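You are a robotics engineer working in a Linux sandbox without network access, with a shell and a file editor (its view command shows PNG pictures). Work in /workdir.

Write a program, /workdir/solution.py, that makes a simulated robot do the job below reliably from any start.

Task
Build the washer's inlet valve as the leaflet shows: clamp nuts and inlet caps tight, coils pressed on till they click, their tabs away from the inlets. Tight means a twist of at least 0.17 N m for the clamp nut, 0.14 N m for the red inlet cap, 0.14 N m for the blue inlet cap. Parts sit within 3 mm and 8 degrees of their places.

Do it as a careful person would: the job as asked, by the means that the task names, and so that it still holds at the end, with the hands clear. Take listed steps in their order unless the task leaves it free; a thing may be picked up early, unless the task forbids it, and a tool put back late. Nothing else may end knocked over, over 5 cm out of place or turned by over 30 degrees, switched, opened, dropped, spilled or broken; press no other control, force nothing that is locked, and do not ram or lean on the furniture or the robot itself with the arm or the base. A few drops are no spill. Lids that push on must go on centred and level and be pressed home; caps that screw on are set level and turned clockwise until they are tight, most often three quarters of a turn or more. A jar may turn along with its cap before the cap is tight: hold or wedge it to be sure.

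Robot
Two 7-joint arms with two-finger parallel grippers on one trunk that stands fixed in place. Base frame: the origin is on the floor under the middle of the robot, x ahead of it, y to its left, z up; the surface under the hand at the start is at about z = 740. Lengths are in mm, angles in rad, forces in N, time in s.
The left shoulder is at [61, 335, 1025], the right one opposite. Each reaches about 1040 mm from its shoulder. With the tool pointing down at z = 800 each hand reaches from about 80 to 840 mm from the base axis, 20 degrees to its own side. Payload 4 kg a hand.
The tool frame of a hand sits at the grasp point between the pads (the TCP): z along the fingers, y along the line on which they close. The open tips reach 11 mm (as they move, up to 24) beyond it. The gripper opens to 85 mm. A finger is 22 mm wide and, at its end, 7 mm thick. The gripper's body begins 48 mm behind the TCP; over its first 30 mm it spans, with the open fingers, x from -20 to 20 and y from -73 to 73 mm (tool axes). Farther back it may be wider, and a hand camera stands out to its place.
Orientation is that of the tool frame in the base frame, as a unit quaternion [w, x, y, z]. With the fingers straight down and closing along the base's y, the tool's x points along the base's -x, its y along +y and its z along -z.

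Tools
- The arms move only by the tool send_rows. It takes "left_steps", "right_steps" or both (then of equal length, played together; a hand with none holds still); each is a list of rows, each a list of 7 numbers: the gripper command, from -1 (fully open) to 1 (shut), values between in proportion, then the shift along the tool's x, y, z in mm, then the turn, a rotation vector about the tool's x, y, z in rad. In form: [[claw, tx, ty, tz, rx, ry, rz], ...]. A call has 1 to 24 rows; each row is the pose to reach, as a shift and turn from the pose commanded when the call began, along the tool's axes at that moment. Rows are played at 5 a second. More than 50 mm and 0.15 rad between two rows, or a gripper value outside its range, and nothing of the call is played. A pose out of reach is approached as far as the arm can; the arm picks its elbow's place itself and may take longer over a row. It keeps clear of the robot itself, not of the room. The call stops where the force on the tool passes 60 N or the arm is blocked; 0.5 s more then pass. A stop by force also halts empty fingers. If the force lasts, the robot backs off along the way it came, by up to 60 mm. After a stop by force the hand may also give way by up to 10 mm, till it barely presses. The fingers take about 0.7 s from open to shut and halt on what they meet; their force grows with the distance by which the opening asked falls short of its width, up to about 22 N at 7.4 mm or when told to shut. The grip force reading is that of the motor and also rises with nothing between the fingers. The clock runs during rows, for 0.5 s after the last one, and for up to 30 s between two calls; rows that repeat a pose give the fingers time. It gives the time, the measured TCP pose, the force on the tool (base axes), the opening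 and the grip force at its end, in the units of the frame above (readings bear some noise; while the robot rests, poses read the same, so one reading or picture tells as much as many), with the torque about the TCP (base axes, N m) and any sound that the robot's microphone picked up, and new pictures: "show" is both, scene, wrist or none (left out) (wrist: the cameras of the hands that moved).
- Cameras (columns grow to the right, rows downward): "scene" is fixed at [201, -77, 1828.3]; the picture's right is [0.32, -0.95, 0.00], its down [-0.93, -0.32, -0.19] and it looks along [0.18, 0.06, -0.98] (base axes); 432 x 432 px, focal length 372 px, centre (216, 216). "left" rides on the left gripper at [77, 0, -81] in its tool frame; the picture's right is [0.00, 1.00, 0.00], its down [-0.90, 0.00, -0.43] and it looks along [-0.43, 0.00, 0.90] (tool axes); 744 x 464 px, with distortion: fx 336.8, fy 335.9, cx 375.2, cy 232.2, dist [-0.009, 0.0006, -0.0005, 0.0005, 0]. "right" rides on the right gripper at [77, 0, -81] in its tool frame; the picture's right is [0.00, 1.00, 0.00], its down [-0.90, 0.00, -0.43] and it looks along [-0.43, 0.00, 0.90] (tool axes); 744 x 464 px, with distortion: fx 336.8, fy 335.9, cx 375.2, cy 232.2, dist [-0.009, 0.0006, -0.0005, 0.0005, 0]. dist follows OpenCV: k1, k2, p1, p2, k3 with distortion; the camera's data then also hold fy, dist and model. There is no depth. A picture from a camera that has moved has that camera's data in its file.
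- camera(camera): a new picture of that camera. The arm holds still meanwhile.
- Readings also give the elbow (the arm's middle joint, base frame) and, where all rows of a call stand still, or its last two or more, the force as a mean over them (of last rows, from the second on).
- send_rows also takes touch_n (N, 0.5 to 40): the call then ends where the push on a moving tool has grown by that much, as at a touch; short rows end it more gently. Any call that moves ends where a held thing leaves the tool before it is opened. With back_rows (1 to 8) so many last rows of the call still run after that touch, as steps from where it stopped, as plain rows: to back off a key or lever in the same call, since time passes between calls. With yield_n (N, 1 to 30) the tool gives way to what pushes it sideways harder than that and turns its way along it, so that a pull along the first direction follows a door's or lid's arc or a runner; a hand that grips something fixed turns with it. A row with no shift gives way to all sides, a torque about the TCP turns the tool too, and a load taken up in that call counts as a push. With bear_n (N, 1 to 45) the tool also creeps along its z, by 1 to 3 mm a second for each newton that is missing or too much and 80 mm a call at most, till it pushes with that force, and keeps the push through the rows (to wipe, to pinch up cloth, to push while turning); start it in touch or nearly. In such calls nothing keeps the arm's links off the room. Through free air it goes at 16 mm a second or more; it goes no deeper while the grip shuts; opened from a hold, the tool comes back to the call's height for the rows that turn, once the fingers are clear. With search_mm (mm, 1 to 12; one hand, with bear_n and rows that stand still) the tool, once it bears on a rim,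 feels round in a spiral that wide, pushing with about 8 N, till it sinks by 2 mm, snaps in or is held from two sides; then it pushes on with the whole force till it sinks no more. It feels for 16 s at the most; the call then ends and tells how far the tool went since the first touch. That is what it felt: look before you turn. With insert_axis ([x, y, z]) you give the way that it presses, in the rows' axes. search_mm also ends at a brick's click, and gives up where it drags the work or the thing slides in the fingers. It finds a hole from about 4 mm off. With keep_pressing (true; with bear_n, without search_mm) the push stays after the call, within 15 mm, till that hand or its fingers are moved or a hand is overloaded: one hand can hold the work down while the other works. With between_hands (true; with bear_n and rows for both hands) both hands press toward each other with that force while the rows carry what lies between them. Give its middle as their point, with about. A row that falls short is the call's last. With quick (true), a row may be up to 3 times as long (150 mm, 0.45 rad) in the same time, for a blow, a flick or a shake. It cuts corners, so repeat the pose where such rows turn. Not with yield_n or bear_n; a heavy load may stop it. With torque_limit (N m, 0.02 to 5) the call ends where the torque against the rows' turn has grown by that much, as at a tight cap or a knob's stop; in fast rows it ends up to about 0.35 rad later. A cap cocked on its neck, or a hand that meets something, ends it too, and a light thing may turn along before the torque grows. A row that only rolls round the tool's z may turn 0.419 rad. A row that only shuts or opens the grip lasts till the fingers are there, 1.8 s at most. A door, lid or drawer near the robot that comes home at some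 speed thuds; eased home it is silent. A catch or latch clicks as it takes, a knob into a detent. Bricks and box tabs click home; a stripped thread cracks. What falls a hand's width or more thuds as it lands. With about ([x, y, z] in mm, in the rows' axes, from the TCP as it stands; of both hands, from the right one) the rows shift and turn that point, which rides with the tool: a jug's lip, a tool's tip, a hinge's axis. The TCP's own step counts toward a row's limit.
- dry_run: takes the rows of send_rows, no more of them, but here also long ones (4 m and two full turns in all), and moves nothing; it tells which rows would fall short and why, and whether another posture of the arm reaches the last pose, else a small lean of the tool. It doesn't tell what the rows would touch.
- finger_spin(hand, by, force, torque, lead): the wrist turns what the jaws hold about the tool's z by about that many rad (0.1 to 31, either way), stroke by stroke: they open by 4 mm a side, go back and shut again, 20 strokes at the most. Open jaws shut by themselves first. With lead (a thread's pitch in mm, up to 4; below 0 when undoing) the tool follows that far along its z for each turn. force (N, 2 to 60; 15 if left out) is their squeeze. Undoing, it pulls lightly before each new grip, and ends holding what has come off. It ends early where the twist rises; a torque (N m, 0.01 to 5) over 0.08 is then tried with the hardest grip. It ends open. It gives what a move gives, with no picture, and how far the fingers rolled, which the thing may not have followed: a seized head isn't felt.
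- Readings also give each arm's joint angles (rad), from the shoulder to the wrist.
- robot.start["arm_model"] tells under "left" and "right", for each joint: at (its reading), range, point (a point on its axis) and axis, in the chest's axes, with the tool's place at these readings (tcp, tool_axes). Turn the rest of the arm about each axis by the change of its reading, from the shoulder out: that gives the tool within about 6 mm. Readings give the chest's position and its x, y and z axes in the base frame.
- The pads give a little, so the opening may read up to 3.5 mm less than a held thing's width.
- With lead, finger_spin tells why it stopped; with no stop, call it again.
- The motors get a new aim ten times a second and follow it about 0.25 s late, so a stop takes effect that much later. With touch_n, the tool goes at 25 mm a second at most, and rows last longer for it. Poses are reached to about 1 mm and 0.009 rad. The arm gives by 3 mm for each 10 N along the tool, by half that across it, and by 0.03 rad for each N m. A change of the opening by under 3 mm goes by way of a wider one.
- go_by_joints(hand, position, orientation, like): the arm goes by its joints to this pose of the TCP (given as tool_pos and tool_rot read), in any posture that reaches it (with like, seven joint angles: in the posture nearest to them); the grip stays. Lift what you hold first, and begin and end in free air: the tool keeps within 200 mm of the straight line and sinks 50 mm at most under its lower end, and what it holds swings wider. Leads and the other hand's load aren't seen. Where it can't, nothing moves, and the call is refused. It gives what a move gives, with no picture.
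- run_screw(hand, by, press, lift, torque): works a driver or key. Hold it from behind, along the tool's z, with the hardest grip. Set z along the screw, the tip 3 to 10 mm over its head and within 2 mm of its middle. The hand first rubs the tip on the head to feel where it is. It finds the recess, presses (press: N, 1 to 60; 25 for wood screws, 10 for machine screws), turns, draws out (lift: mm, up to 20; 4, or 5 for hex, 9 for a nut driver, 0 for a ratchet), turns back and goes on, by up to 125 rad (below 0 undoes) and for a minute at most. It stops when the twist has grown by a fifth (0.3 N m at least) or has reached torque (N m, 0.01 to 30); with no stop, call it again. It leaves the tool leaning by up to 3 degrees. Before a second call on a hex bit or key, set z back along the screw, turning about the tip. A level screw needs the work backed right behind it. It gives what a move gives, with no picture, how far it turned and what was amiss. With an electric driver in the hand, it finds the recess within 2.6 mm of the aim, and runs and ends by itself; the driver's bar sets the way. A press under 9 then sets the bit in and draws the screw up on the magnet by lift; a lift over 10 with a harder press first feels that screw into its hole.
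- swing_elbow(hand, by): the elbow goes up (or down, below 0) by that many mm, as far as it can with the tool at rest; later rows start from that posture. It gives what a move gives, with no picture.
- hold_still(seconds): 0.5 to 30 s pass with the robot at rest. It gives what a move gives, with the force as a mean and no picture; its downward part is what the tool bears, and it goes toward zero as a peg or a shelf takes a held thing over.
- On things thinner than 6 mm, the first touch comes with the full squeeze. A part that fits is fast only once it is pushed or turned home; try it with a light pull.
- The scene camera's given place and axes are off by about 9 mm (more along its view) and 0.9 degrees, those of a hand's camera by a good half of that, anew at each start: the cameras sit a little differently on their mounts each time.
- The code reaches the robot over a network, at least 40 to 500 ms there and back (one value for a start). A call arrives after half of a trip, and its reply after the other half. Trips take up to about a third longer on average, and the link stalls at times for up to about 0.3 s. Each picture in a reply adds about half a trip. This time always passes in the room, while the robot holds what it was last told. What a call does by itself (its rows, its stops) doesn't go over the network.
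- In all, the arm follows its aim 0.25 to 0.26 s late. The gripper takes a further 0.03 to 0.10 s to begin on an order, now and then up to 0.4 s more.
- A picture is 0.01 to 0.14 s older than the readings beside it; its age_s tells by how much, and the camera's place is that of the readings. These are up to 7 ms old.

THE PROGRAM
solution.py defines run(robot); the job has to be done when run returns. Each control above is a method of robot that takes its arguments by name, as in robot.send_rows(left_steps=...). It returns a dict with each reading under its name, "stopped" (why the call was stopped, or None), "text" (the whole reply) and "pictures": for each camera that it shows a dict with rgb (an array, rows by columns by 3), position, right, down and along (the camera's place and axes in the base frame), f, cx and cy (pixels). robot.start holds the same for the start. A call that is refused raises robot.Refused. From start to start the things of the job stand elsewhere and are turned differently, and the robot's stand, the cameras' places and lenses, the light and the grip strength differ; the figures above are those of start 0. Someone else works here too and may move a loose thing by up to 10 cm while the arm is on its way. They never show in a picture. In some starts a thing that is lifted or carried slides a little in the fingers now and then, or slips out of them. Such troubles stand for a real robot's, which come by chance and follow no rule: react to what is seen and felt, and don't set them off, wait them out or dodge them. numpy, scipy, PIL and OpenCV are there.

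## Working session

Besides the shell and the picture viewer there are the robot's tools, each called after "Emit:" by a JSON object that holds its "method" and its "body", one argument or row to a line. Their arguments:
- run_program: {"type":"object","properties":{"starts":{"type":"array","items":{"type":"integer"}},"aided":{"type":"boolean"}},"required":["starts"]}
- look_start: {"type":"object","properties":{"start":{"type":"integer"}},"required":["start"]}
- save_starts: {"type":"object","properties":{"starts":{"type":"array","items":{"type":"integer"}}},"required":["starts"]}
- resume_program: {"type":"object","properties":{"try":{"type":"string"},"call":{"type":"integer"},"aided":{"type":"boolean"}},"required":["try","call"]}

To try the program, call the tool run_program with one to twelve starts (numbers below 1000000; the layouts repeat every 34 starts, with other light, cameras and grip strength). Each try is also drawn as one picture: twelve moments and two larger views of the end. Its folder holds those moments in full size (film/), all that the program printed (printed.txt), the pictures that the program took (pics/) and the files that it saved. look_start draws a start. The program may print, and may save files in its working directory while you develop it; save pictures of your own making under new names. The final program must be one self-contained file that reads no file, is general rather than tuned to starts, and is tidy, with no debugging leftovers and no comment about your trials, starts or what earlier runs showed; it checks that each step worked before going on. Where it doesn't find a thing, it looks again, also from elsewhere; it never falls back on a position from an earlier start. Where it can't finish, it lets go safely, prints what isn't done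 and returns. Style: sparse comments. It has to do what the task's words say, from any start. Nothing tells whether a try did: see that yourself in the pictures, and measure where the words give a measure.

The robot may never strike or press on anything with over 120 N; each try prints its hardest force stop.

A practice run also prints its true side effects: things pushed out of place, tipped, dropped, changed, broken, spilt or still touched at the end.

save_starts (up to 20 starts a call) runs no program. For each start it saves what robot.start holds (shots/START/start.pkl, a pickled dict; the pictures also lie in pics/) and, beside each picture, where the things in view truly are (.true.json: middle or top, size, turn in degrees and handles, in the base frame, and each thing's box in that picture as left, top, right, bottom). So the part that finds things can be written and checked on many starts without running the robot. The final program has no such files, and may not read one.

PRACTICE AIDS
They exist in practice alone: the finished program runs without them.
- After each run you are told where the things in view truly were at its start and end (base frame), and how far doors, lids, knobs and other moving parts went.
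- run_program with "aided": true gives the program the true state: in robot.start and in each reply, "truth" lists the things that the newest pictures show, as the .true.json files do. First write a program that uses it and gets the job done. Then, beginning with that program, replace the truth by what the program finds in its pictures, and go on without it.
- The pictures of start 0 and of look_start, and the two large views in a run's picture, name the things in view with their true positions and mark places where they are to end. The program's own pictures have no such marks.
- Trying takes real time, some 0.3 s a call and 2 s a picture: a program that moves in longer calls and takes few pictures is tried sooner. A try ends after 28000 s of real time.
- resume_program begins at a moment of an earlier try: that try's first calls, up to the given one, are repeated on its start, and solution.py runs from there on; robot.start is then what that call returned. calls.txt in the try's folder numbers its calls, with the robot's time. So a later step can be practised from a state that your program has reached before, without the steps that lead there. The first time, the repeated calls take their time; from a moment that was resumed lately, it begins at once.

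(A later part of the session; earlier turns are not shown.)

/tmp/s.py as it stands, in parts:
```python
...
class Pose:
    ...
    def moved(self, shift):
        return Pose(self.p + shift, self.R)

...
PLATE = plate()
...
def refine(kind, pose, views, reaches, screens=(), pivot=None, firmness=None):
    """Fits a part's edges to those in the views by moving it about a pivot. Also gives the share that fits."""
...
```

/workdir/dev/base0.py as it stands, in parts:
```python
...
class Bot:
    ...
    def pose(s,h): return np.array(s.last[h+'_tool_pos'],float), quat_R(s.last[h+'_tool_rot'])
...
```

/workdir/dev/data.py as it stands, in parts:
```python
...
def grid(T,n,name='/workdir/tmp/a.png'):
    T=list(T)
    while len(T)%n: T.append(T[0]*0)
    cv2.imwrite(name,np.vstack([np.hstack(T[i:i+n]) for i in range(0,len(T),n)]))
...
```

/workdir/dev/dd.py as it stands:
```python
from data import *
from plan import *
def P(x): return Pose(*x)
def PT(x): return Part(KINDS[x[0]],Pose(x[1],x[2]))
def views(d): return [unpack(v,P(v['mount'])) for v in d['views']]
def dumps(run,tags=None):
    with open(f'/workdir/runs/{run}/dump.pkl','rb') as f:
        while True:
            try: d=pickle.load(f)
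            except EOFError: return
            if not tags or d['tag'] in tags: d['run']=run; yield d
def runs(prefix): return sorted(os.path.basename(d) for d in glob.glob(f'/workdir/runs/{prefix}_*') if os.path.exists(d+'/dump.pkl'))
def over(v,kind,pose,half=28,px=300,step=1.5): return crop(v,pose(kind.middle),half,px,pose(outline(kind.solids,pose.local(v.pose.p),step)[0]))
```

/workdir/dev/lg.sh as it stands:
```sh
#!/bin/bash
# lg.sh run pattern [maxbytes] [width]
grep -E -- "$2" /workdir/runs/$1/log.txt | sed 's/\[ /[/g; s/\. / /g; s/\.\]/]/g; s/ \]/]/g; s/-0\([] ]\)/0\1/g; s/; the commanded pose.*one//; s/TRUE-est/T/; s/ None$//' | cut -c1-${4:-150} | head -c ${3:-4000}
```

Emit:
{"method": "run_program", "body": {
  "starts": [34,35,36,37,38,39,40,41,43,45],
  "aided": true
}}

```text
start 34: the program ran to its end; ended at 2117 s after 966 calls; force stops 0; side effects: none; picture: runs/030_start34/film.png
truly, at the start (base frame, mm): rubber diaphragm middle [456.0, 376.0, 746.0], turned -55.0 degrees; steel plunger middle [447.0, 326.0, 752.0], turned 0.0 degrees; plunger guide middle [448.0, 281.0, 774.0], turned -110.0 degrees; rubber diaphragm middle [647.0, 335.0, 746.0], turned -180.0 degrees; steel plunger middle [441.0, 90.0, 764.0], turned -115.0 degrees; plunger guide middle [542.0, 338.0, 762.0], turned -122.0 degrees; rubber diaphragm middle [626.0, 109.0, 758.0], turned -52.0 degrees; steel plunger middle [659.0, 199.0, 752.0], turned 114.0 degrees; plunger guide middle [320.0, 104.0, 767.0], turned -109.0 degrees; retainer plate middle [390.0, -40.0, 758.0], turned -90.0 degrees; filter screen middle [663.0, -340.0, 752.0], turned 78.0 degrees; filter screen middle [636.0, -136.0, 764.0], turned -44.0 degrees; red solenoid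 coil middle [400.0, -424.0, 753.0], turned 176.0 degrees; green solenoid coil middle [330.0, -415.0, 753.0], turned -167.0 degrees; blue solenoid coil middle [323.0, -324.0, 753.0], turned -105.0 degrees; clamp nut middle [547.0, -305.0, 762.0], turned 113.0 degrees
truly, at the end (base frame, mm): red solenoid coil middle [566.0, 8.0, 824.0], turned -89.0 degrees; green solenoid coil middle [566.0, -40.0, 824.0], turned -90.0 degrees; blue solenoid coil middle [566.0, -88.0, 824.0], turned -90.0 degrees; blue inlet cap middle [502.0, -80.0, 800.0], turned -74.0 degrees
Setback with the red coil: the red coil slipped out of the fingers
Setback with the red coil: stopped in row 1 (right hand): the held thing left the tool; the commanded pose is now the measured one
Setback with the green coil: stopped in row 14 (right hand): the held thing left the tool; the commanded pose is now the measured one
The valve is built.

start 35: the program ran to its end; ended at 3798 s after 2013 calls; force stops 0; side effects: none; picture: runs/030_start35/film.png
truly, at the start (base frame, mm): rubber diaphragm middle [548.0, 200.0, 752.0], turned 52.0 degrees; steel plunger middle [550.0, 140.0, 752.0], turned -76.0 degrees; plunger guide middle [336.0, 322.0, 774.0], turned -112.0 degrees; rubber diaphragm middle [449.0, 219.0, 758.0], turned -32.0 degrees; steel plunger middle [553.0, 43.0, 744.0], turned 87.0 degrees; plunger guide middle [534.0, 390.0, 774.0], turned -180.0 degrees; rubber diaphragm middle [273.0, 343.0, 758.0], turned -179.0 degrees; steel plunger middle [464.0, 466.0, 752.0], turned 175.0 degrees; plunger guide middle [557.0, 284.0, 762.0], turned 172.0 degrees; retainer plate middle [242.0, 186.0, 752.0], turned -89.0 degrees; filter screen middle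 [539.0, -104.0, 764.0], turned -120.0 degrees; filter screen middle [345.0, -252.0, 764.0], turned 171.0 degrees; red solenoid coil middle [413.0, -316.0, 753.0], turned 106.0 degrees; green solenoid coil middle [376.0, -99.0, 765.0], turned 51.0 degrees; blue solenoid coil middle [461.0, -136.0, 765.0], turned 175.0 degrees; clamp nut middle [271.0, 10.0, 762.0], turned -94.0 degrees
truly, at the end (base frame, mm): retainer plate middle [460.0, 61.0, 804.0], turned -90.0 degrees; red solenoid coil middle [466.0, 108.0, 824.0], turned -89.0 degrees; green solenoid coil middle [466.0, 60.0, 824.0], turned -89.0 degrees; blue solenoid coil middle [466.0, 12.0, 824.0], turned -90.0 degrees; clamp nut middle [460.0, 155.0, 820.0], turned -168.0 degrees; red inlet cap middle [402.0, 100.0, 800.0], turned -176.0 degrees; clamp nut middle [460.0, -35.0, 820.0], turned -75.0 degrees; blue inlet cap middle [402.0, 20.0, 800.0], turned 107.0 degrees
Setback with the plunger: the plunger is no longer where it was seen
Setback with the plunger: the plunger gives the fingers no hold
Setback with the retainer plate: stopped in row 9 (right hand): the held thing left the tool; the commanded pose is now the measured one
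Setback with the retainer plate: the retainer plate is no longer where it was seen
Setback with the retainer plate: the retainer plate is no longer where it was seen
Setback with the retainer plate: the retainer plate is no longer where it was seen
Setback with the retainer plate: the retainer plate is no longer where it was seen
Setback with the green coil: the green coil was not caught as meant
The valve is built.

start 36: the program ran to its end; ended at 1931 s after 938 calls; force stops 0; side effects: none; picture: runs/030_start36/film.png
truly, at the start (base frame, mm): rubber diaphragm middle [601.0, 500.0, 746.0], turned -133.0 degrees; steel plunger middle [441.0, 137.0, 764.0], turned -134.0 degrees; plunger guide middle [589.0, 421.0, 774.0], turned -108.0 degrees; rubber diaphragm middle [500.0, 307.0, 758.0], turned 139.0 degrees; steel plunger middle [648.0, 305.0, 764.0], turned -169.0 degrees; plunger guide middle [418.0, 268.0, 767.0], turned 83.0 degrees; rubber diaphragm middle [718.0, 374.0, 758.0], turned 84.0 degrees; steel plunger middle [473.0, 236.0, 764.0], turned 124.0 degrees; plunger guide middle [673.0, 372.0, 774.0], turned 89.0 degrees; retainer plate middle [490.0, 110.0, 758.0], turned -90.0 degrees; filter screen middle [440.0, -275.0, 752.0], turned -115.0 degrees; filter screen middle [526.0, -35.0, 764.0], turned -161.0 degrees; red solenoid coil middle [781.0, -159.0, 753.0], turned -78.0 degrees; green solenoid coil middle [693.0, -266.0, 753.0], turned 31.0 degrees; blue solenoid coil middle [634.0, -130.0, 765.0], turned -31.0 degrees; clamp nut middle [764.0, -65.0, 750.0], turned 167.0 degrees
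truly, at the end (base frame, mm): plunger guide middle [660.0, 110.0, 818.0], turned -121.0 degrees; plunger guide middle [660.0, 62.0, 818.0], turned 60.0 degrees; plunger guide middle [660.0, 158.0, 818.0], turned 102.0 degrees; retainer plate middle [660.0, 109.0, 804.0], turned 90.0 degrees; filter screen middle [601.0, 70.0, 798.0], turned -176.0 degrees; red solenoid coil middle [666.0, 158.0, 824.0], turned -90.0 degrees; green solenoid coil middle [666.0, 110.0, 824.0], turned -90.0 degrees; blue solenoid coil middle [666.0, 62.0, 824.0], turned -91.0 degrees; clamp nut middle [660.0, 205.0, 820.0], turned -124.0 degrees; red inlet cap middle [602.0, 150.0, 800.0], turned 2.0 degrees; clamp nut middle [660.0, 15.0, 820.0], turned 79.0 degrees; blue inlet cap middle [602.0, 70.0, 800.0], turned -129.0 degrees
The valve is built.

start 37: the program ran to its end; ended at 2088 s after 1038 calls; force stops 0; side effects: none; picture: runs/030_start37/film.png
truly, at the start (base frame, mm): rubber diaphragm middle [493.0, 275.0, 758.0], turned 148.0 degrees; steel plunger middle [464.0, 339.0, 764.0], turned -177.0 degrees; plunger guide middle [734.0, 283.0, 762.0], turned -115.0 degrees; rubber diaphragm middle [680.0, 262.0, 758.0], turned 86.0 degrees; steel plunger middle [359.0, 276.0, 752.0], turned 160.0 degrees; plunger guide middle [563.0, 410.0, 752.0], turned -14.0 degrees; rubber diaphragm middle [491.0, 231.0, 758.0], turned -169.0 degrees; steel plunger middle [524.0, 229.0, 764.0], turned -25.0 degrees; plunger guide middle [684.0, 216.0, 774.0], turned 74.0 degrees; retainer plate middle [440.0, 10.0, 758.0], turned -90.0 degrees; filter screen middle [701.0, -225.0, 752.0], turned 159.0 degrees; filter screen middle [588.0, -144.0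, 764.0], turned 82.0 degrees; red solenoid coil middle [604.0, -403.0, 753.0], turned 122.0 degrees; green solenoid coil middle [495.0, -194.0, 765.0], turned -30.0 degrees; blue solenoid coil middle [366.0, -301.0, 753.0], turned 98.0 degrees; clamp nut middle [735.0, -316.0, 750.0], turned -4.0 degrees
truly, at the end (base frame, mm): retainer plate middle [610.0, 10.0, 804.0], turned -90.0 degrees; filter screen middle [552.0, -29.0, 798.0], turned 144.0 degrees; filter screen middle [553.0, 51.0, 798.0], turned 82.0 degrees; red solenoid coil middle [616.0, 58.0, 824.0], turned -89.0 degrees; green solenoid coil middle [616.0, 10.0, 824.0], turned -89.0 degrees; blue solenoid coil middle [616.0, -38.0, 824.0], turned -89.0 degrees; clamp nut middle [610.0, -85.0, 820.0], turned -92.0 degrees; red inlet cap middle [552.0, 50.0, 800.0], turned 35.0 degrees; clamp nut middle [610.0, 105.0, 820.0], turned -88.0 degrees; blue inlet cap middle [552.0, -30.0, 800.0], turned 141.0 degrees
Setback with the red coil: the red coil slipped out of the fingers
Setback with the red coil: stopped in row 7 (right hand): the held thing left the tool; the commanded pose is now the measured one
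Setback with the red coil: the red coil slipped out of the fingers
Setback with the red inlet cap: the red inlet cap was not caught as meant
The valve is built.

start 38: the program ran to its end; ended at 1948 s after 925 calls; force stops 0; side effects: none; picture: runs/030_start38/film.png
truly, at the start (base frame, mm): rubber diaphragm middle [470.0, 226.0, 758.0], turned 101.0 degrees; steel plunger middle [455.0, 360.0, 752.0], turned 103.0 degrees; plunger guide middle [374.0, 133.0, 774.0], turned -176.0 degrees; rubber diaphragm middle [398.0, 272.0, 758.0], turned 28.0 degrees; steel plunger middle [328.0, 214.0, 752.0], turned 66.0 degrees; plunger guide middle [541.0, 332.0, 762.0], turned 119.0 degrees; rubber diaphragm middle [664.0, 234.0, 746.0], turned -107.0 degrees; steel plunger middle [550.0, 237.0, 764.0], turned -100.0 degrees; plunger guide middle [663.0, 0.0, 766.0], turned -52.0 degrees; retainer plate middle [361.0, -144.0, 758.0], turned 90.0 degrees; filter screen middle [534.0, -341.0, 764.0], turned 102.0 degrees; filter screen middle [402.0, -302.0, 764.0], turned -40.0 degrees; red solenoid coil middle [429.0, -71.0, 765.0], turned -94.0 degrees; green solenoid coil middle [663.0, -90.0, 753.0], turned -121.0 degrees; blue solenoid coil middle [538.0, -218.0, 765.0], turned -16.0 degrees; clamp nut middle [611.0, -428.0, 750.0], turned 14.0 degrees
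truly, at the end (base frame, mm): plunger guide middle [560.0, -40.0, 818.0], turned -176.0 degrees; plunger guide middle [560.0, -88.0, 818.0], turned 104.0 degrees; plunger guide middle [560.0, 8.0, 818.0], turned 107.0 degrees; retainer plate middle [560.0, -40.0, 804.0], turned 90.0 degrees; filter screen middle [501.0, 0.0, 798.0], turned -9.0 degrees; red solenoid coil middle [566.0, 8.0, 824.0], turned -90.0 degrees; green solenoid coil middle [566.0, -40.0, 824.0], turned -90.0 degrees; blue solenoid coil middle [566.0, -88.0, 824.0], turned -90.0 degrees; clamp nut middle [560.0, -135.0, 820.0], turned -114.0 degrees; red inlet cap middle [502.0, 0.0, 800.0], turned -124.0 degrees; clamp nut middle [560.0, 55.0, 820.0], turned -84.0 degrees; blue inlet cap middle [502.0, -80.0, 800.0], turned 138.0 degrees
Setback with the green coil: stopped in row 12 (right hand): the held thing left the tool; the commanded pose is now the measured one
Setback with the blue coil: the blue coil was not caught as meant
The valve is built.

start 39: the program ran to its end; ended at 2260 s after 989 calls; force stops 0; side effects: none; picture: runs/030_start39/film.png
truly, at the start (base frame, mm): rubber diaphragm middle [453.0, 79.0, 758.0], turned 136.0 degrees; steel plunger middle [415.0, 146.0, 764.0], turned -109.0 degrees; plunger guide middle [710.0, 59.0, 767.0], turned -87.0 degrees; rubber diaphragm middle [648.0, 136.0, 758.0], turned -173.0 degrees; steel plunger middle [376.0, 77.0, 752.0], turned -21.0 degrees; plunger guide middle [576.0, 282.0, 762.0], turned -75.0 degrees; rubber diaphragm middle [405.0, 241.0, 758.0], turned -46.0 degrees; steel plunger middle [616.0, 287.0, 752.0], turned 6.0 degrees; plunger guide middle [522.0, 134.0, 774.0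], turned 61.0 degrees; retainer plate middle [447.0, -111.0, 758.0], turned 76.0 degrees; filter screen middle [711.0, -194.0, 752.0], turned 178.0 degrees; filter screen middle [368.0, -335.0, 751.0], turned -118.0 degrees; red solenoid coil middle [677.0, -322.0, 765.0], turned 58.0 degrees; green solenoid coil middle [718.0, -106.0, 753.0], turned -70.0 degrees; blue solenoid coil middle [505.0, -466.0, 753.0], turned -37.0 degrees; clamp nut middle [654.0, -478.0, 750.0], turned -4.0 degrees
truly, at the end (base frame, mm): plunger guide middle [610.0, -42.0, 818.0], turned 65.0 degrees; plunger guide middle [611.0, -138.0, 818.0], turned -133.0 degrees; plunger guide middle [611.0, -90.0, 818.0], turned 51.0 degrees; retainer plate middle [610.0, -90.0, 804.0], turned 90.0 degrees; filter screen middle [552.0, -130.0, 798.0], turned -79.0 degrees; red solenoid coil middle [616.0, -42.0, 824.0], turned -90.0 degrees; green solenoid coil middle [616.0, -90.0, 824.0], turned -90.0 degrees; blue solenoid coil middle [616.0, -138.0, 824.0], turned -89.0 degrees; clamp nut middle [610.0, -185.0, 820.0], turned -11.0 degrees; red inlet cap middle [552.0, -50.0, 800.0], turned -116.0 degrees; clamp nut middle [610.0, 5.0, 820.0], turned 16.0 degrees; blue inlet cap middle [552.0, -130.0, 800.0], turned -131.0 degrees
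The valve is built.

start 40: the program ran to its end; ended at 1728 s after 793 calls; force stops 0; side effects: none; picture: runs/030_start40/film.png
truly, at the start (base frame, mm): rubber diaphragm middle [675.0, 131.0, 746.0], turned -135.0 degrees; steel plunger middle [451.0, 297.0, 764.0], turned 95.0 degrees; plunger guide middle [445.0, 354.0, 762.0], turned 107.0 degrees; rubber diaphragm middle [499.0, 291.0, 758.0], turned -131.0 degrees; steel plunger middle [512.0, 250.0, 764.0], turned 5.0 degrees; plunger guide middle [661.0, 217.0, 767.0], turned -163.0 degrees; rubber diaphragm middle [360.0, 165.0, 758.0], turned -13.0 degrees; steel plunger middle [449.0, 36.0, 764.0], turned -133.0 degrees; plunger guide middle [442.0, 199.0, 774.0], turned 129.0 degrees; retainer plate middle [376.0, -94.0, 758.0], turned -61.0 degrees; filter screen middle [490.0, -226.0, 764.0], turned 176.0 degrees; filter screen middle [661.0, -82.0, 752.0], turned 44.0 degrees; red solenoid coil middle [442.0, -411.0, 753.0], turned 175.0 degrees; green solenoid coil middle [577.0, -408.0, 753.0], turned -122.0 degrees; blue solenoid coil middle [626.0, -280.0, 765.0], turned -4.0 degrees; clamp nut middle [351.0, -231.0, 762.0], turned 75.0 degrees
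truly, at the end (base frame, mm): plunger guide middle [560.0, -40.0, 818.0], turned 164.0 degrees; plunger guide middle [560.0, 8.0, 818.0], turned 145.0 degrees; retainer plate middle [560.0, -41.0, 804.0], turned 90.0 degrees; red solenoid coil middle [566.0, 8.0, 824.0], turned -89.0 degrees; green solenoid coil middle [566.0, -40.0, 824.0], turned -89.0 degrees; blue solenoid coil middle [566.0, -88.0, 824.0], turned -89.0 degrees; clamp nut middle [560.0, -135.0, 820.0], turned -24.0 degrees; red inlet cap middle [502.0, 0.0, 800.0], turned -114.0 degrees; clamp nut middle [560.0, 55.0, 820.0], turned -25.0 degrees; blue inlet cap middle [502.0, -80.0, 800.0], turned 47.0 degrees
The valve is built.

start 41: the program ran to its end; ended at 3561 s after 1985 calls; force stops 0; side effects: none; picture: runs/030_start41/film.png
truly, at the start (base frame, mm): rubber diaphragm middle [479.0, 468.0, 746.0], turned 104.0 degrees; steel plunger middle [722.0, 388.0, 752.0], turned 120.0 degrees; plunger guide middle [745.0, 197.0, 752.0], turned -76.0 degrees; rubber diaphragm middle [398.0, 438.0, 746.0], turned -105.0 degrees; steel plunger middle [699.0, 131.0, 752.0], turned 14.0 degrees; plunger guide middle [469.0, 245.0, 774.0], turned 102.0 degrees; rubber diaphragm middle [698.0, 29.0, 752.0], turned -4.0 degrees; steel plunger middle [590.0, 380.0, 764.0], turned 112.0 degrees; plunger guide middle [461.0, 348.0, 774.0], turned 162.0 degrees; retainer plate middle [393.0, 129.0, 752.0], turned 90.0 degrees; filter screen middle [489.0, -251.0, 764.0], turned -32.0 degrees; filter screen middle [506.0, -152.0, 764.0], turned -178.0 degrees; red solenoid coil middle [727.0, -163.0, 753.0], turned 97.0 degrees; green solenoid coil middle [522.0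, -314.0, 753.0], turned -89.0 degrees; blue solenoid coil middle [506.0, -203.0, 765.0], turned -79.0 degrees; clamp nut middle [366.0, -300.0, 750.0], turned 55.0 degrees
truly, at the end (base frame, mm): retainer plate middle [610.0, 60.0, 804.0], turned 90.0 degrees; blue solenoid coil middle [616.0, 12.0, 824.0], turned -90.0 degrees; clamp nut middle [610.0, -35.0, 820.0], turned 49.0 degrees
Setback with the plunger: the plunger slipped out of the fingers
Setback with the plunger: the plunger slipped out of the fingers
Setback with the plunger: the plunger is no longer where it was seen
Setback with the plunger: the plunger is no longer where it was seen
Setback with the plunger: the plunger is no longer where it was seen
Setback with the plunger: the plunger is no longer where it was seen
Setback with the red coil: the arm found no way there
Setback with the red coil: the arm found no way there
Setback with the red coil: the arm found no way there
Setback with the red coil: the arm found no way there
Setback with the red coil: the red coil slipped out of the fingers
Setback with the red coil: the arm found no way there
Setback with the red coil: the arm found no way there
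The valve is built.

start 43: the program ran to its end; ended at 1853 s after 823 calls; force stops 0; side effects: none; picture: runs/030_start43/film.png
truly, at the start (base frame, mm): rubber diaphragm middle [373.0, 338.0, 758.0], turned -70.0 degrees; steel plunger middle [627.0, 348.0, 764.0], turned 131.0 degrees; plunger guide middle [525.0, 274.0, 774.0], turned -2.0 degrees; rubber diaphragm middle [450.0, 187.0, 758.0], turned -21.0 degrees; steel plunger middle [464.0, 288.0, 764.0], turned 31.0 degrees; plunger guide middle [615.0, 187.0, 774.0], turned -88.0 degrees; rubber diaphragm middle [313.0, 235.0, 746.0], turned 64.0 degrees; steel plunger middle [685.0, 128.0, 752.0], turned 31.0 degrees; plunger guide middle [664.0, -111.0, 762.0], turned -174.0 degrees; retainer plate middle [349.0, 45.0, 753.0], turned 88.0 degrees; filter screen middle [441.0, -117.0, 764.0], turned -16.0 degrees; filter screen middle [451.0, -385.0, 752.0], turned -1.0 degrees; red solenoid coil middle [465.0, -287.0, 765.0], turned 56.0 degrees; green solenoid coil middle [346.0, -179.0, 765.0], turned 136.0 degrees; blue solenoid coil middle [463.0, -180.0, 765.0], turned -11.0 degrees; clamp nut middle [571.0, -357.0, 752.0], turned 171.0 degrees
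truly, at the end (base frame, mm): plunger guide middle [560.0, -38.0, 818.0], turned 56.0 degrees; plunger guide middle [560.0, 58.0, 818.0], turned -90.0 degrees; plunger guide middle [560.0, 10.0, 818.0], turned 126.0 degrees; retainer plate middle [560.0, 10.0, 804.0], turned 90.0 degrees; filter screen middle [502.0, 50.0, 798.0], turned 29.0 degrees; red solenoid coil middle [566.0, 58.0, 824.0], turned -90.0 degrees; green solenoid coil middle [566.0, 10.0, 824.0], turned -89.0 degrees; blue solenoid coil middle [566.0, -38.0, 824.0], turned -89.0 degrees; clamp nut middle [560.0, -85.0, 820.0], turned 142.0 degrees; red inlet cap middle [502.0, 50.0, 800.0], turned -101.0 degrees; clamp nut middle [560.0, 105.0, 820.0], turned -76.0 degrees; blue inlet cap middle [502.0, -30.0, 800.0], turned -78.0 degrees
Setback with the diaphragm: the diaphragm is no longer where it was seen
The valve is built.

start 45: the program ran to its end; ended at 1971 s after 953 calls; force stops 0; side effects: none; picture: runs/030_start45/film.png
truly, at the start (base frame, mm): rubber diaphragm middle [452.0, 461.0, 746.0], turned -120.0 degrees; steel plunger middle [598.0, 327.0, 764.0], turned -58.0 degrees; plunger guide middle [346.0, 392.0, 774.0], turned 19.0 degrees; rubber diaphragm middle [460.0, 264.0, 758.0], turned 79.0 degrees; steel plunger middle [401.0, 375.0, 764.0], turned 26.0 degrees; plunger guide middle [534.0, 395.0, 774.0], turned 90.0 degrees; rubber diaphragm middle [523.0, 220.0, 758.0], turned 123.0 degrees; steel plunger middle [442.0, -65.0, 764.0], turned -72.0 degrees; plunger guide middle [661.0, 90.0, 762.0], turned 1.0 degrees; retainer plate middle [390.0, 60.0, 758.0], turned -90.0 degrees; filter screen middle [446.0, -160.0, 764.0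], turned -159.0 degrees; filter screen middle [533.0, -206.0, 764.0], turned -172.0 degrees; red solenoid coil middle [518.0, -148.0, 765.0], turned 96.0 degrees; green solenoid coil middle [415.0, -332.0, 753.0], turned -122.0 degrees; blue solenoid coil middle [545.0, -256.0, 765.0], turned -108.0 degrees; clamp nut middle [323.0, -306.0, 750.0], turned 97.0 degrees
truly, at the end (base frame, mm): plunger guide middle [560.0, 12.0, 818.0], turned 19.0 degrees; plunger guide middle [560.0, 60.0, 818.0], turned 90.0 degrees; plunger guide middle [560.0, 108.0, 818.0], turned 0.0 degrees; retainer plate middle [560.0, 60.0, 804.0], turned -90.0 degrees; filter screen middle [502.0, 100.0, 798.0], turned -115.0 degrees; filter screen middle [502.0, 20.0, 798.0], turned 177.0 degrees; red solenoid coil middle [566.0, 108.0, 824.0], turned -89.0 degrees; red inlet cap middle [502.0, 100.0, 800.0], turned 127.0 degrees; clamp nut middle [560.0, 155.0, 820.0], turned 9.0 degrees; blue inlet cap middle [502.0, 20.0, 800.0], turned 90.0 degrees
Setback with the diaphragm: the diaphragm is no longer where it was seen
Setback with the diaphragm: stopped in row 15 (left hand): the held thing left the tool; the commanded pose is now the measured one
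Setback with the diaphragm: stopped in row 7 (left hand): the held thing left the tool; the commanded pose is now the measured one
Setback with the green coil: the green coil slipped out of the fingers
The valve is built.
```

```bash
cd /workdir/dev; python3 st.py 030 | cut -c1-200 | head -30; grep -h -E "BUG|steady|feel" ../runs/030_*/log.txt | cut -d' ' -f3- | cut -c1-40 | tr '\n' ';' | head -c 2500; echo; ./lg.sh 030_start35 'SETBACK|seek|survey|plate' 5000 170
```

```text
diaphragm 30 share [0.64 0.68 0.71] off 0.8 T xy 1.0 z -0.5 0.8 tilt 5.0 touch [-0.4   0.05  1.7   2.7 ] search 4 feel (-5.2, -4.7)
plunger 37 share [0.51 0.69 0.79] off 1.3 T xy 1.6 z 0.0 1.3 tilt 6.0 touch [-0.6  2.6  3.4  4.1] search 6 feel (-6.6, 0.1)
guide 33 share [0.57 0.61 0.77] off 1.4 T xy 1.6 z 0.0 1.1 tilt 0.0 touch [-0.3  0.6  7.4  8.2] search 6 feel (-0.7, 0.2)
plate 10 share [0.79 0.8  0.86] off 1.2 T xy 1.4 z -0.7 -0.2 tilt 0.0 touch [-2.4  -0.35  2.24 15.2 ] search 1 feel (-5.55, 0.4)
nut 20 share [0.83 0.84 0.89] off 0.6 T xy 486.0 z -69.9 0.2 tilt 0.0 touch [-0.3   0.2   4.65  5.7 ] search 2 feel []
coil 30 share [0.77 0.8  0.82] off 0.7 T xy 0.6 z -0.0 0.5 tilt 0.0 touch [ 0.2   1.5  26.23 27.  ] search 2 feel (-6.0, -5.1)
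screen 20 share [0.74 0.76 0.8 ] off 1.2 T xy 1.1 z -0.1 0.4 tilt 0.0 touch [-0.1   0.3   9.42 10.  ] search 2 feel (-0.4, -0.1)
cap 20 share [0.67 0.72 0.79] off 0.8 T xy 79.7 z -0.6 0.0 tilt 0.0 touch [-0.2   0.15  1.27  7.7 ] search 0 feel (-0.6, -0.5)
nut [(37.7, 0.3), (37.7, 0.4), (37.7, 0.8), (37.8, 0.0), (37.9, -0.3), (37.9, -0.1), (37.9, 0.6), (37.9, 1.1), (38.0, -0.4), (38.0, -0.1), (38.0, 0.0), (38.0, 0.3), (38.0, 0.5), (38.0, 0.7), (38.0, 0.
cap [(14.9, -1.2), (14.9, 0.0), (14.9, 0.4), (14.9, 1.0), (15.1, 1.2), (15.1, 1.4), (15.2, -0.5), (15.3, -1.1), (15.3, -0.7), (15.4, -0.8), (15.4, -0.4), (15.4, 0.2), (15.4, 0.5), (15.4, 0.5), (15.4, 
feel plunger 0.10;steady 8.10 [-0.5 0.5 0.4] [ 0.7 -0.3 -0;steady 8.40 [ 0. 0.1 -0.8] [-0.3 0.4 -1.;feel green coil -5.10;feel plunger -0.60;steady 7.80 [-0.6 -0.3 0.8] [ 0.4 0.4 -0;steady 8.10 [ 0.5 0.8 -0.7] [0.3 0.2 0.2;feel plunger -0.70;steady 8.00 [ 0.5 0.8 -0.1] [0. 0.5 0.2];steady 8.10 [0.1 0.6 0.2] [ 0.7 0.1 -0.4;feel diaphragm -0.60;feel diaphragm -0.80;feel plunger -0.70;steady 7.80 [ 0.5 0.3 -0.1] [-1.7 0.5 1.;steady 8.00 [ 0.4 -0.1 -0.6] [ 0. -0.5 -;feel plunger -0.70;steady 8.10 [ 0.1 -0.9 -0. ] [-0.4 0. 0.;steady 8.10 [-1. -0.2 0.4] [ 1. -0.2 -0.;feel plunger guide -0.10;feel plunger -0.60;steady 8.00 [ 0.1 -0.2 -0.1] [ 0.2 -0.3 ;steady 8.20 [0.9 0.7 0.8] [-0.3 0.2 0.9];feel plunger guide -0.10;feel plunger guide -0.30;feel retainer plate -5.55;feel plunger guide 0.20;feel plunger guide 0.30;feel plunger guide 0.30;feel plunger guide 0.10;feel plunger guide 0.40;feel plunger guide 0.20;feel plunger guide 0.20;feel plunger guide 0.30;feel plunger guide 0.20;feel plunger guide 0.10;feel plunger guide 0.20;feel plunger guide 0.10;feel plunger guide -0.30;feel plunger guide -0.20;feel plunger guide -0.10;feel plunger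 guide -0.10;feel plunger guide 0.10;feel plunger -0.50;steady 7.70 [0.1 0.3 1. ] [ 0.7 -0.2 0.9;steady 8.20 [0.2 0.4 1. ] [0. 0.2 0.1];feel plunger guide -0.40;feel plunger guide -0.10;feel plunger guide -0.10;feel red coil -6.00;feel filter screen -0.50;feel filter screen -0.60;feel plunger guide -0.10;feel plunger -0.20;steady 7.90 [-0.2 0.3 -0.3] [0.4 0.3 0.2;steady 7.90 [-0.2 -0.4 -1.1] [ 0.5 0.5 -;feel filter screen -0.10;feel plunger -6.60;feel diaphragm -0.80;feel diaphragm -0.80;feel diaphragm -0.80;feel diaphragm -0.60;feel diaphragm -0.90;feel diaphragm -0.60;feel diaphragm -0.50;feel diaphragm -0.70;feel plunger -0.30;steady 7.90 [-0.3 -0. 1.3] [-0.1 -1. 0.3;steady 8.00 [ 0. 0.3 -0.1] [ 1.1 -0.3 0.;feel plunger guide 0.20;feel plunger guide 0.10;feel diaphragm -5.20;feel diaphragm -4.70;feel diaphragm -0.70;feel plunger -0.40;steady 8.10 [ 0.2 -0.3 -0.6] [ 0.7 -0.7 ;steady 8.00 [0.1 0.4 0.6] [-0.4 0.7 -0.2;feel filter screen -0.40;
105 143 survey 24 18 of 19 MB 257
454 723 survey 24 14 of 14 MB 299
466 775 SETBACK the plunger is no longer where it was seen
491 824 seek plunger [-4.9 47.8 17.7] tilt 90 sc 28 fit 0.27 seen 0.22 lead 2
567 909 survey 27 14 of 14 MB 323
574 952 SETBACK the plunger gives the fingers no hold
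597 993 seek plunger [116.8 -17.4 -8.1] tilt 90 sc 102 fit 0.21 seen 1.00 lead 1
687 1119 survey 27 14 of 14 MB 352
986 1658 == seat 9 retainer plate
998 1682 measure retainer plate [-193.7 125.8 -0.1] tilt 17 sc 4446 fit 0.37 seen 0.99 lead 0 last 0.22 shift [0.9 -0.3 1.6] T [-0.2 0 -0.3] tilt 18
1005 1696 SETBACK stopped in row 9 (right hand): the held thing left the tool
1005 1696 == seat 9 retainer plate
1018 1718 feel retainer plate -5.55
1061 1784 seek
1137 1866 survey 27 10 of 10 MB 352
1149 1914 measure retainer plate [-200.1 125.9 -0.6] tilt 17 sc 2586 fit 0.22 seen 0.99 lead 0 last -0.01 shift [0.2 -0.1 0.2] T [0.2 -0.1 0.2] tilt 18
1149 1914 SETBACK the retainer plate is no longer where it was seen
1149 1914 == seat 9 retainer plate
1197 1990 seek
1274 2075 survey 27 10 of 10 MB 356
1286 2122 measure retainer plate [-200.2 125.8 -0.4] tilt 17 sc 2489 fit 0.21 seen 0.99 lead 0 last -0.01 shift [0.2 -0.1 0.6] T [0.2 0 0] tilt 18
1286 2122 SETBACK the retainer plate is no longer where it was seen
1286 2122 == seat 9 retainer plate
1334 2199 seek
1411 2287 survey 27 10 of 10 MB 356
1423 2337 measure retainer plate [-200.1 125.7 -0.2] tilt 17 sc 2539 fit 0.22 seen 0.99 lead 0 last -0.02 shift [0.3 -0.2 0.9] T [0.2 0 -0.2] tilt 18
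1423 2337 SETBACK the retainer plate is no longer where it was seen
1423 2337 == seat 9 retainer plate
1468 2410 seek retainer plate [-200.2 125.9 -0.5] tilt 17 sc 2783 fit 0.24 seen 1.00 lead 0
1545 2493 survey 27 10 of 10 MB 356
1558 2540 measure retainer plate [-200.1 125.7 -0.3] tilt 17 sc 2447 fit 0.21 seen 0.99 lead 0 last -0.02 shift [0 -0.1 0.4] T [0.2 0 -0.1] tilt 18
1558 2540 SETBACK the retainer plate is no longer where it was seen
1558 2540 == seat 9 retainer plate
1634 2622 survey 24 10 of 10 MB 356
1682 2727 measure retainer plate [-199.9 125.9 -0.4] tilt 17 sc 2591 fit 0.22 seen 0.99 lead 0 last 0.00 shift [0.7 0 1] T [0 -0.1 0] tilt 18
1690 2743 held retainer plate share 0.81 shift [-0.5 0 0.5] [-0.6 0 0] gap 40.80 T [-0.3 0 1.1] tilt 1
1699 2759 touch retainer plate [0.1 0.1 -0.4] entry 27.95 F [-0.2 -0.1 -2.6]
1705 2767 verify retainer plate share 0.85 [0.2 0.5 0] T [0 0.9 -0.2] tilt 0
1821 3321 SETBACK the green coil was not caught as meant
1831 3336 seek green coil [-105.7 -120.4 13.1] tilt 0 sc 1377 fit 0.71 seen 1.00 lead 63
```

View /workdir/runs/030_start41/film.png

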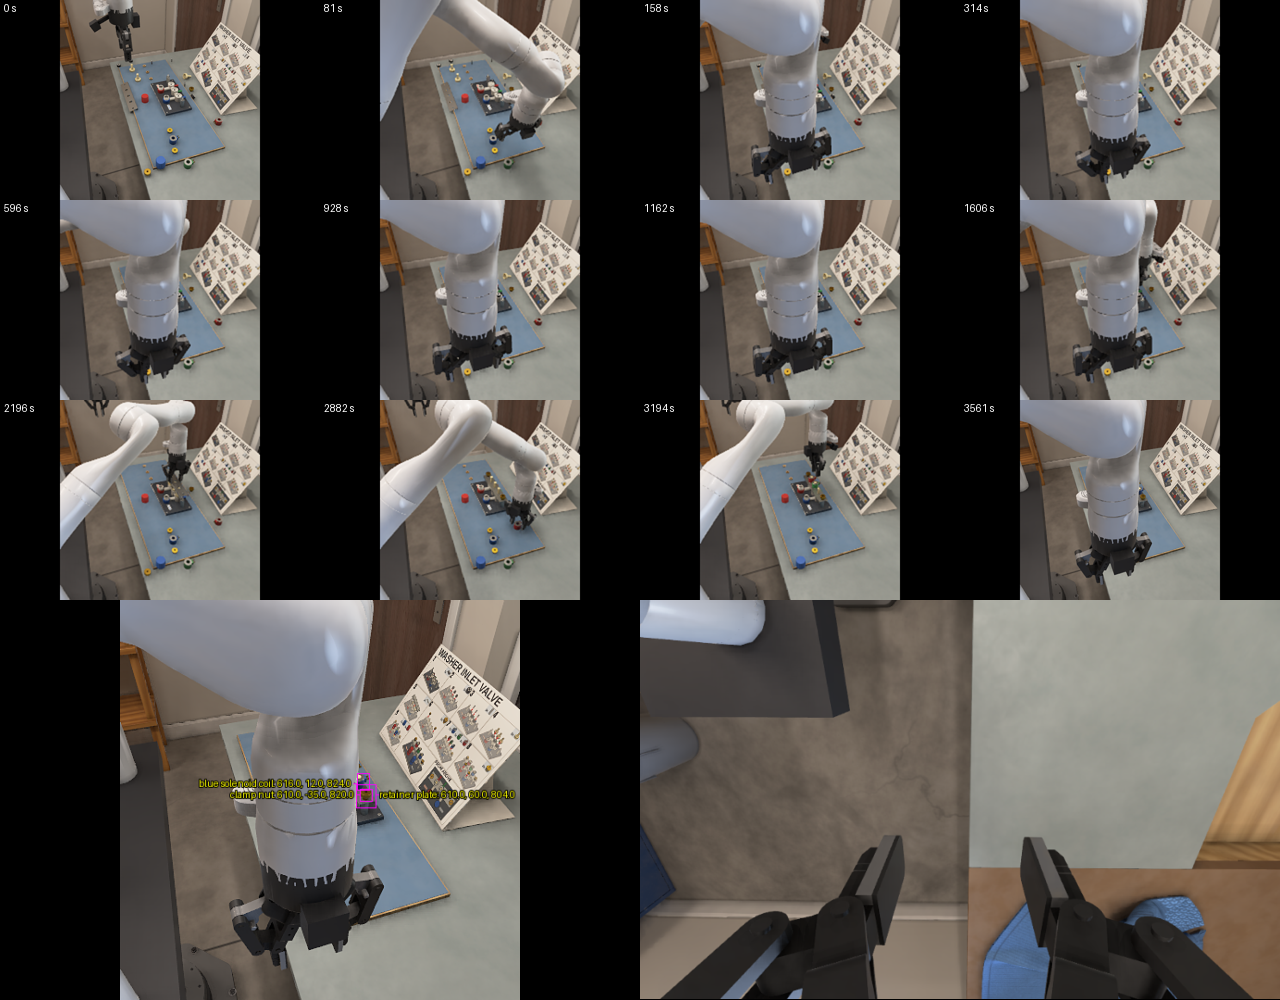

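```bash
cd /workdir/dev; ./lg.sh 030_start41 'SETBACK|seek|survey|red coil|measure plunger \[|held plunger s|set down|draw|drag' 7500 165
```

```text
105 119 survey 24 19 of 19 MB 258
158 239 set down diaphragm left -0.06 [41.1 -178.5 -0.1]
205 322 draw in [-106.1 407.5 18.7] [0 -63.1 0] 0
239 371 draw in [-187 376.6 18.5] [46.4 -32.2 0] 0
265 411 measure plunger [3.9 320.6 11.3] tilt 178 sc 183 fit 0.47 seen 1.00 lead 1 last 0.41 shift [-0.2 0.5 -0.3] T [0 -0.6 0.5] tilt 0
274 425 SETBACK the plunger slipped out of the fingers
314 488 seek plunger [-66.9 160.7 3.9] tilt 90 sc 180 fit 0.41 seen 1.00 lead 1
324 511 measure plunger [113.7 72.1 -1.3] tilt 3 sc 94 fit 0.24 seen 1.00 lead 1 last 0.32 shift [0.3 0.9 -0.9] T [-0.8 -1.2 1.1] tilt 0
333 526 held plunger share 0.69 shift [-0.4 0 0] [0 0 0] gap 7.80 T [-1.2 -0.2 0.8] tilt 1
375 585 measure plunger [-67.6 161.2 3.6] tilt 92 sc 172 fit 0.38 seen 1.00 lead 1 last 0.33 shift [-0.7 0.5 -0.3] T [0.4 -0.2 0.3] tilt 90
382 598 SETBACK the plunger slipped out of the fingers
409 642 seek plunger [-47.4 127 3.9] tilt 90 sc 126 fit 0.29 seen 0.95 lead 1
486 712 survey 27 15 of 15 MB 300
492 750 measure plunger [-48.3 126.4 3.3] tilt 94 sc 69 fit 0.15 seen 0.96 lead 4 last 0.02 shift [-0.8 -0.4 -0.6] T [0.2 -0.4 0.5] tilt 90
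492 750 SETBACK the plunger is no longer where it was seen
514 781 seek plunger [-68.7 -65.1 13.2] tilt 79 sc 70 fit 0.14 seen 1.00 lead 1
590 849 survey 27 15 of 15 MB 307
596 888 measure plunger [-47.6 126.3 3.7] tilt 86 sc 84 fit 0.18 seen 0.97 lead 1 last 0.03 shift [0.5 -0.7 -0.2] T [-0.6 -0.3 0.1] tilt 90
596 888 SETBACK the plunger is no longer where it was seen
618 919 seek plunger [-66.2 -76.2 9.4] tilt 44 sc 137 fit 0.29 seen 1.00 lead 2
706 1016 survey 27 15 of 15 MB 320
712 1055 measure plunger [-48.5 125.5 4.4] tilt 95 sc 73 fit 0.16 seen 0.97 lead 0 last 0.03 shift [-0.8 -1.4 0.5] T [0.3 0.4 -0.6] tilt 90
712 1055 SETBACK the plunger is no longer where it was seen
734 1086 seek plunger [56.3 -1.8 13.1] tilt 80 sc 56 fit 0.36 seen 0.37 lead 3
823 1191 survey 27 15 of 15 MB 332
829 1229 measure plunger [-47.6 126.1 3.8] tilt 86 sc 73 fit 0.16 seen 0.97 lead 1 last 0.02 shift [0.6 -0.8 -0.1] T [-0.5 -0.1 0] tilt 90
829 1229 SETBACK the plunger is no longer where it was seen
919 1344 survey 24 15 of 15 MB 332
944 1422 measure plunger [-48 125.5 2.4] tilt 92 sc 160 fit 0.35 seen 1.00 lead 1 last 0.38 shift [-0.5 -1.2 -1.5] T [-0.1 0.5 1.4] tilt 90
955 1440 drag left [-38 135 32.2] [13 22.5 0] left -0.70 [-0.1 0.3 0.9]
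956 1444 dragged [12 21.5 -8.5] [-2.1 -3.5 3.4]
963 1454 measure plunger [-47.6 131.3 3.3] tilt 92 sc 206 fit 0.44 seen 1.00 lead 2 last 0.39 shift [-6.1 -5.5 -0.6] T [-0.5 -0.3 0.5] tilt 90
974 1471 drag left [-48 136 32.2] [-18.4 18.4 0] left -0.70 [1.4 0.9 -0.1]
975 1476 dragged [-15.4 16 -8.6] [3.6 -2.4 3.8]
986 1495 measure plunger [-47.9 132.8 2.8] tilt 86 sc 201 fit 0.44 seen 1.00 lead 0 last 0.40 shift [8.9 -7.6 -1.1] T [-0.2 -0.9 1] tilt 90
997 1514 drag left [-41 136 32.2] [-22.5 13 0] left -0.90 [0.6 -0.5 0.7]
998 1518 dragged [-18.5 11.4 -8.4] [3 -0.3 4.9]
1009 1537 measure plunger [-48.2 133.9 3] tilt 92 sc 212 fit 0.46 seen 1.00 lead 0 last 0.39 shift [10.9 -5.5 -0.9] T [-0.9 -0.9 0.8] tilt 90
1020 1555 drag left [-41 138 32.2] [-22.5 13 0] left -0.80 [-0.3 0.2 0.3]
1021 1559 dragged [-20.9 11.5 -8.4] [2.8 -1.7 3.4]
1028 1572 measure plunger [136.3 328.1 -1] tilt 1 sc 136 fit 0.35 seen 1.00 lead 1 last 0.39 shift [0.2 0.2 -0.6] T [-0.4 -0.2 0.8] tilt 0
1036 1584 held plunger share 0.75 shift [-0.1 0 0] [0 0 0] gap 8.10 T [-0.9 0 0.2] tilt 0
1074 1636 measure plunger [-48.3 133.1 2.6] tilt 88 sc 203 fit 0.44 seen 1.00 lead 0 last 0.38 shift [11.2 -7.3 -1.3] T [-0.8 -1.1 1.3] tilt 90
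1085 1654 drag left [-45 136 32.2] [18.4 18.4 0] left -0.70 [0.4 -0.7 0.1]
1086 1658 dragged [18.5 16.7 -8.5] [-3.1 -2 4.8]
1096 1673 measure plunger [-47.9 132.6 3] tilt 87 sc 136 fit 0.39 seen 0.77 lead 0 last 0.39 shift [-8.8 -9.7 -0.9] T [-1.2 -1.6 0.8] tilt 90
1107 1692 drag left [-39 134.9 32.5] [-18.4 18.4 0] left -1.41 [-0.1 -0.4 0.1]
1108 1696 dragged [-15.3 14.4 -8.5] [1.9 -1.8 4.7]
1118 1711 measure plunger [-48.1 133.7 2.9] tilt 86 sc 125 fit 0.30 seen 0.86 lead 1 last 0.44 shift [9 -8.1 -1] T [-1 -0.7 0.9] tilt 90
1129 1730 drag left [-41 136 32.2] [-22.5 13 0] left -0.80 [-0.1 -0.6 0.5]
1130 1734 dragged [-21.4 12.2 -6.9] [0.8 0.8 0.9]
1141 1754 measure plunger [-48.8 136.5 3.1] tilt 92 sc 218 fit 0.48 seen 1.00 lead 1 last 0.39 shift [10.6 -3.7 -0.8] T [-0.3 -0.5 0.7] tilt 90
1152 1772 drag left [-43 136 32.2] [-22.5 13 0] left -0.80 [-0.2 0.6 1.3]
1153 1776 dragged [-21.7 14.1 -2.8] [1.4 1.2 2.7]
1164 1796 measure plunger [-48.9 142.9 2.9] tilt 91 sc 229 fit 0.50 seen 1.00 lead 0 last 0.38 shift [11.1 -0.1 -1] T [-0.2 -0.9 0.9] tilt 90
1180 1820 held plunger share 0.59 shift [0.1 0 0] [0 0 0] gap 8.20 T [-13.9 -0.2 -8.1] tilt 179
1188 1831 set down plunger left 1.25 [24.7 180.9 0.8]
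1197 1847 measure plunger [25.9 181.1 11.4] tilt 2 sc 182 fit 0.47 seen 1.00 lead 1 last 0.45 shift [1.2 0.3 -0.2] T [0 -0.2 0.4] tilt 180
1205 1860 held plunger share 0.60 shift [-0.7 0 0] [0 0 0] gap 8.10 T [-0.6 0.5 1.5] tilt 180
1329 2048 set down plunger guide left -0.61 [39.5 158.3 18.6]
1357 2097 set down plunger guide left -0.07 [39.8 225.2 0]
1485 2500 draw in [-219.7 -358.5 21.6] [79.1 -79.1 0] 0
1513 2719 == seat 12 red coil
1523 2733 measure red coil [147.2 -222.9 1.1] tilt 0 sc 950 fit 0.49 seen 1.00 lead 100 last 0.36 shift [0.3 -0.1 0] T [-0.4 0.6 -0.3] tilt 0
1528 2743 SETBACK the arm found no way there
1528 2743 == seat 12 red coil
1532 2751 held red coil share 0.79 shift [-0.1 0 0] [0 0 0] gap 29.70 T [0.1 0.4 0.5] tilt 0
1540 2762 set down red coil left -0.20 [39.3 -223.7 -0.2]
1552 2783 measure red coil [39.8 -223.9 13.4] tilt 0 sc 1446 fit 0.72 seen 1.00 lead 117 last 0.71 shift [0.5 -0.1 0.3] T [-0.7 0.1 -0.6] tilt 0
1557 2792 SETBACK the arm found no way there
1557 2792 == seat 12 red coil
1561 2796 held red coil share 0.77 shift [-0.2 0 0] [0 0 0] gap 29.90 T [0.9 0.3 0.3] tilt 0
1569 2807 set down red coil left -0.20 [39.5 -224.9 -0.2]
1581 2829 measure red coil [40.1 -225 13.2] tilt 0 sc 1420 fit 0.71 seen 1.00 lead 109 last 0.70 shift [0.6 0 0.1] T [-0.6 0 -0.4] tilt 0
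1586 2838 SETBACK the arm found no way there
1586 2838 == seat 12 red coil
1590 2842 held red coil share 0.76 shift [-0.4 0 0] [0 0 0] gap 30.20 T [0.3 0.7 0.2] tilt 0
1598 2853 set down red coil left -0.30 [40.2 -224.8 -0.3]
1610 2876 measure red coil [41 -225.1 13.3] tilt 0 sc 1418 fit 0.71 seen 1.00 lead 115 last 0.70 shift [0.8 -0.3 0.3] T [-0.4 0 -0.5] tilt 0
1615 2885 SETBACK the arm found no way there
1615 2885 == seat 12 red coil
1619 2888 held red coil share 0.78 shift [-0.4 0 0] [0 0 0] gap 30.00 T [-0.3 0.8 0.8] tilt 0
1627 2899 set down red coil left -0.20 [39.7 -225.2 -0.2]
1639 2922 measure red coil [40.2 -225.4 13.4] tilt 0 sc 1399 fit 0.70 seen 1.00 lead 98 last 0.69 shift [0.6 -0.1 0.3] T [-0.7 0.5 -0.6] tilt 0
1644 2930 SETBACK the red coil slipped out of the fingers
1644 2930 == seat 12 red coil
1720 2994 survey 24 7 of 7 MB 332
1728 3026 measure red coil [36.8 -226 13.5] tilt 0 sc 1395 fit 0.71 seen 1.00 lead 74 last 0.71 shift [0.3 0.2 0.4] T [-1.1 -0.3 -0.7] tilt 0
1733 3035 SETBACK the arm found no way there
1733 3035 == seat 12 red coil
1737 3039 held red coil share 0.73 shift [-0.3 0 0] [0 0 0] gap 29.90 T [-0.3 -0.1 0.4] tilt 0
1745 3050 set down red coil left 0.00 [40.1 -225.3 0]
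1757 3073 measure red coil [40.5 -225.6 13.2] tilt 0 sc 1426 fit 0.71 seen 1.00 lead 113 last 0.70 shift [0.4 -0.2 0.1] T [0.1 0.4 -0.4] t
```

```bash
cd /workdir/dev; cat > tq.py <<'E'
from dd import *
T=[]
for run in runs('030')+runs('027'):
    for d in dumps(run,['measure']):
        f=PT(d['found'])
        if f.kind is not PLATE: continue
        V=views(d); v=V[-1]
        print(run[-7:],d['call'],len(V),[round(refine(PLATE,f.pose.moved(s),[v],(2,))[1],2) for s in (0*X,f.pose.R@(8*X),f.pose.R@(14*Y),f.pose.R@(48*Y),f.pose.R@(60*X),f.pose.R@(-60*X))],round(refine(PLATE,f.pose,V,(2,))[1],2))
        if run=='030_start35' and d['call'] in (998,1149): T+=[cv2.resize(x.rgb[...,::-1],(496,309)) for x in V[-2:]]
grid(T,2)
E
python3 tq.py
```

```text
start34 457 2 [np.float64(0.94), np.float64(0.13), np.float64(0.58), np.float64(0.66), np.float64(0.06), np.float64(0.16)] 0.92
start35 998 3 [np.float64(0.97), np.float64(0.09), np.float64(0.67), np.float64(0.79), np.float64(0.0), np.float64(0.02)] 0.78
start35 1149 3 [np.float64(0.95), np.float64(0.09), np.float64(0.67), np.float64(0.76), np.float64(0.0), np.float64(0.36)] 0.69
start35 1286 3 [np.float64(0.96), np.float64(0.1), np.float64(0.67), np.float64(0.77), np.float64(0.0), np.float64(0.35)] 0.7
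start35 1423 3 [np.float64(0.96), np.float64(0.1), np.float64(0.68), np.float64(0.76), np.float64(0.0), np.float64(0.32)] 0.71
start35 1558 3 [np.float64(0.95), np.float64(0.11), np.float64(0.57), np.float64(0.55), np.float64(0.31), np.float64(0.0)] 0.68
start35 1682 3 [np.float64(0.96), np.float64(0.1), np.float64(0.67), np.float64(0.76), np.float64(0.0), np.float64(0.38)] 0.69
start36 466 2 [np.float64(0.94), np.float64(0.12), np.float64(0.56), np.float64(0.56), np.float64(0.02), np.float64(0.14)] 0.83
start37 494 2 [np.float64(0.92), np.float64(0.14), np.float64(0.52), np.float64(0.53), np.float64(0.01), np.float64(0.07)] 0.74
start38 446 2 [np.float64(0.91), np.float64(0.08), np.float64(0.57), np.float64(0.57), np.float64(0.03), np.float64(0.01)] 0.75
start39 573 2 [np.float64(0.96), np.float64(0.11), np.float64(0.58), np.float64(0.56), np.float64(0.05), np.float64(0.04)] 0.83
start40 433 2 [np.float64(0.9), np.float64(0.11), np.float64(0.56), np.float64(0.54), np.float64(0.03), np.float64(0.06)] 0.83
start41 1405 3 [np.float64(0.97), np.float64(0.08), np.float64(0.68), np.float64(0.81), np.float64(0.0), np.float64(0.01)] 0.78
start43 447 3 [np.float64(0.95), np.float64(0.1), np.float64(0.61), np.float64(0.56), np.float64(0.02), np.float64(0.0)] 0.83
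start45 606 2 [np.float64(0.93), np.float64(0.12), np.float64(0.56), np.float64(0.54), np.float64(0.01), np.float64(0.12)] 0.74
start17 474 2 [np.float64(0.96), np.float64(0.09), np.float64(0.67), np.float64(0.76), np.float64(0.06), np.float64(0.08)] 0.9
start18 516 2 [np.float64(0.8), np.float64(0.07), np.float64(0.48), np.float64(0.5), np.float64(0.04), np.float64(0.1)] 0.77
start21 403 2 [np.float64(0.94), np.float64(0.11), np.float64(0.56), np.float64(0.59), np.float64(0.02), np.float64(0.05)] 0.93
start22 512 2 [np.float64(0.93), np.float64(0.13), np.float64(0.67), np.float64(0.78), np.float64(0.09), np.float64(0.06)] 0.92
start25 459 2 [np.float64(0.93), np.float64(0.07), np.float64(0.56), np.float64(0.54), np.float64(0.05), np.float64(0.01)] 0.84
start28 692 2 [np.float64(0.94), np.float64(0.1), np.float64(0.57), np.float64(0.53), np.float64(0.06), np.float64(0.02)] 0.81
start30 417 2 [np.float64(0.94), np.float64(0.12), np.float64(0.63), np.float64(0.75), np.float64(0.01), np.float64(0.14)] 0.9
start33 461 2 [np.float64(0.94), np.float64(0.15), np.float64(0.56), np.float64(0.54), np.float64(0.04), np.float64(0.14)] 0.9
_start8 449 2 [np.float64(0.96), np.float64(0.1), np.float64(0.56), np.float64(0.57), np.float64(0.14), np.float64(0.19)] 0.93
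```

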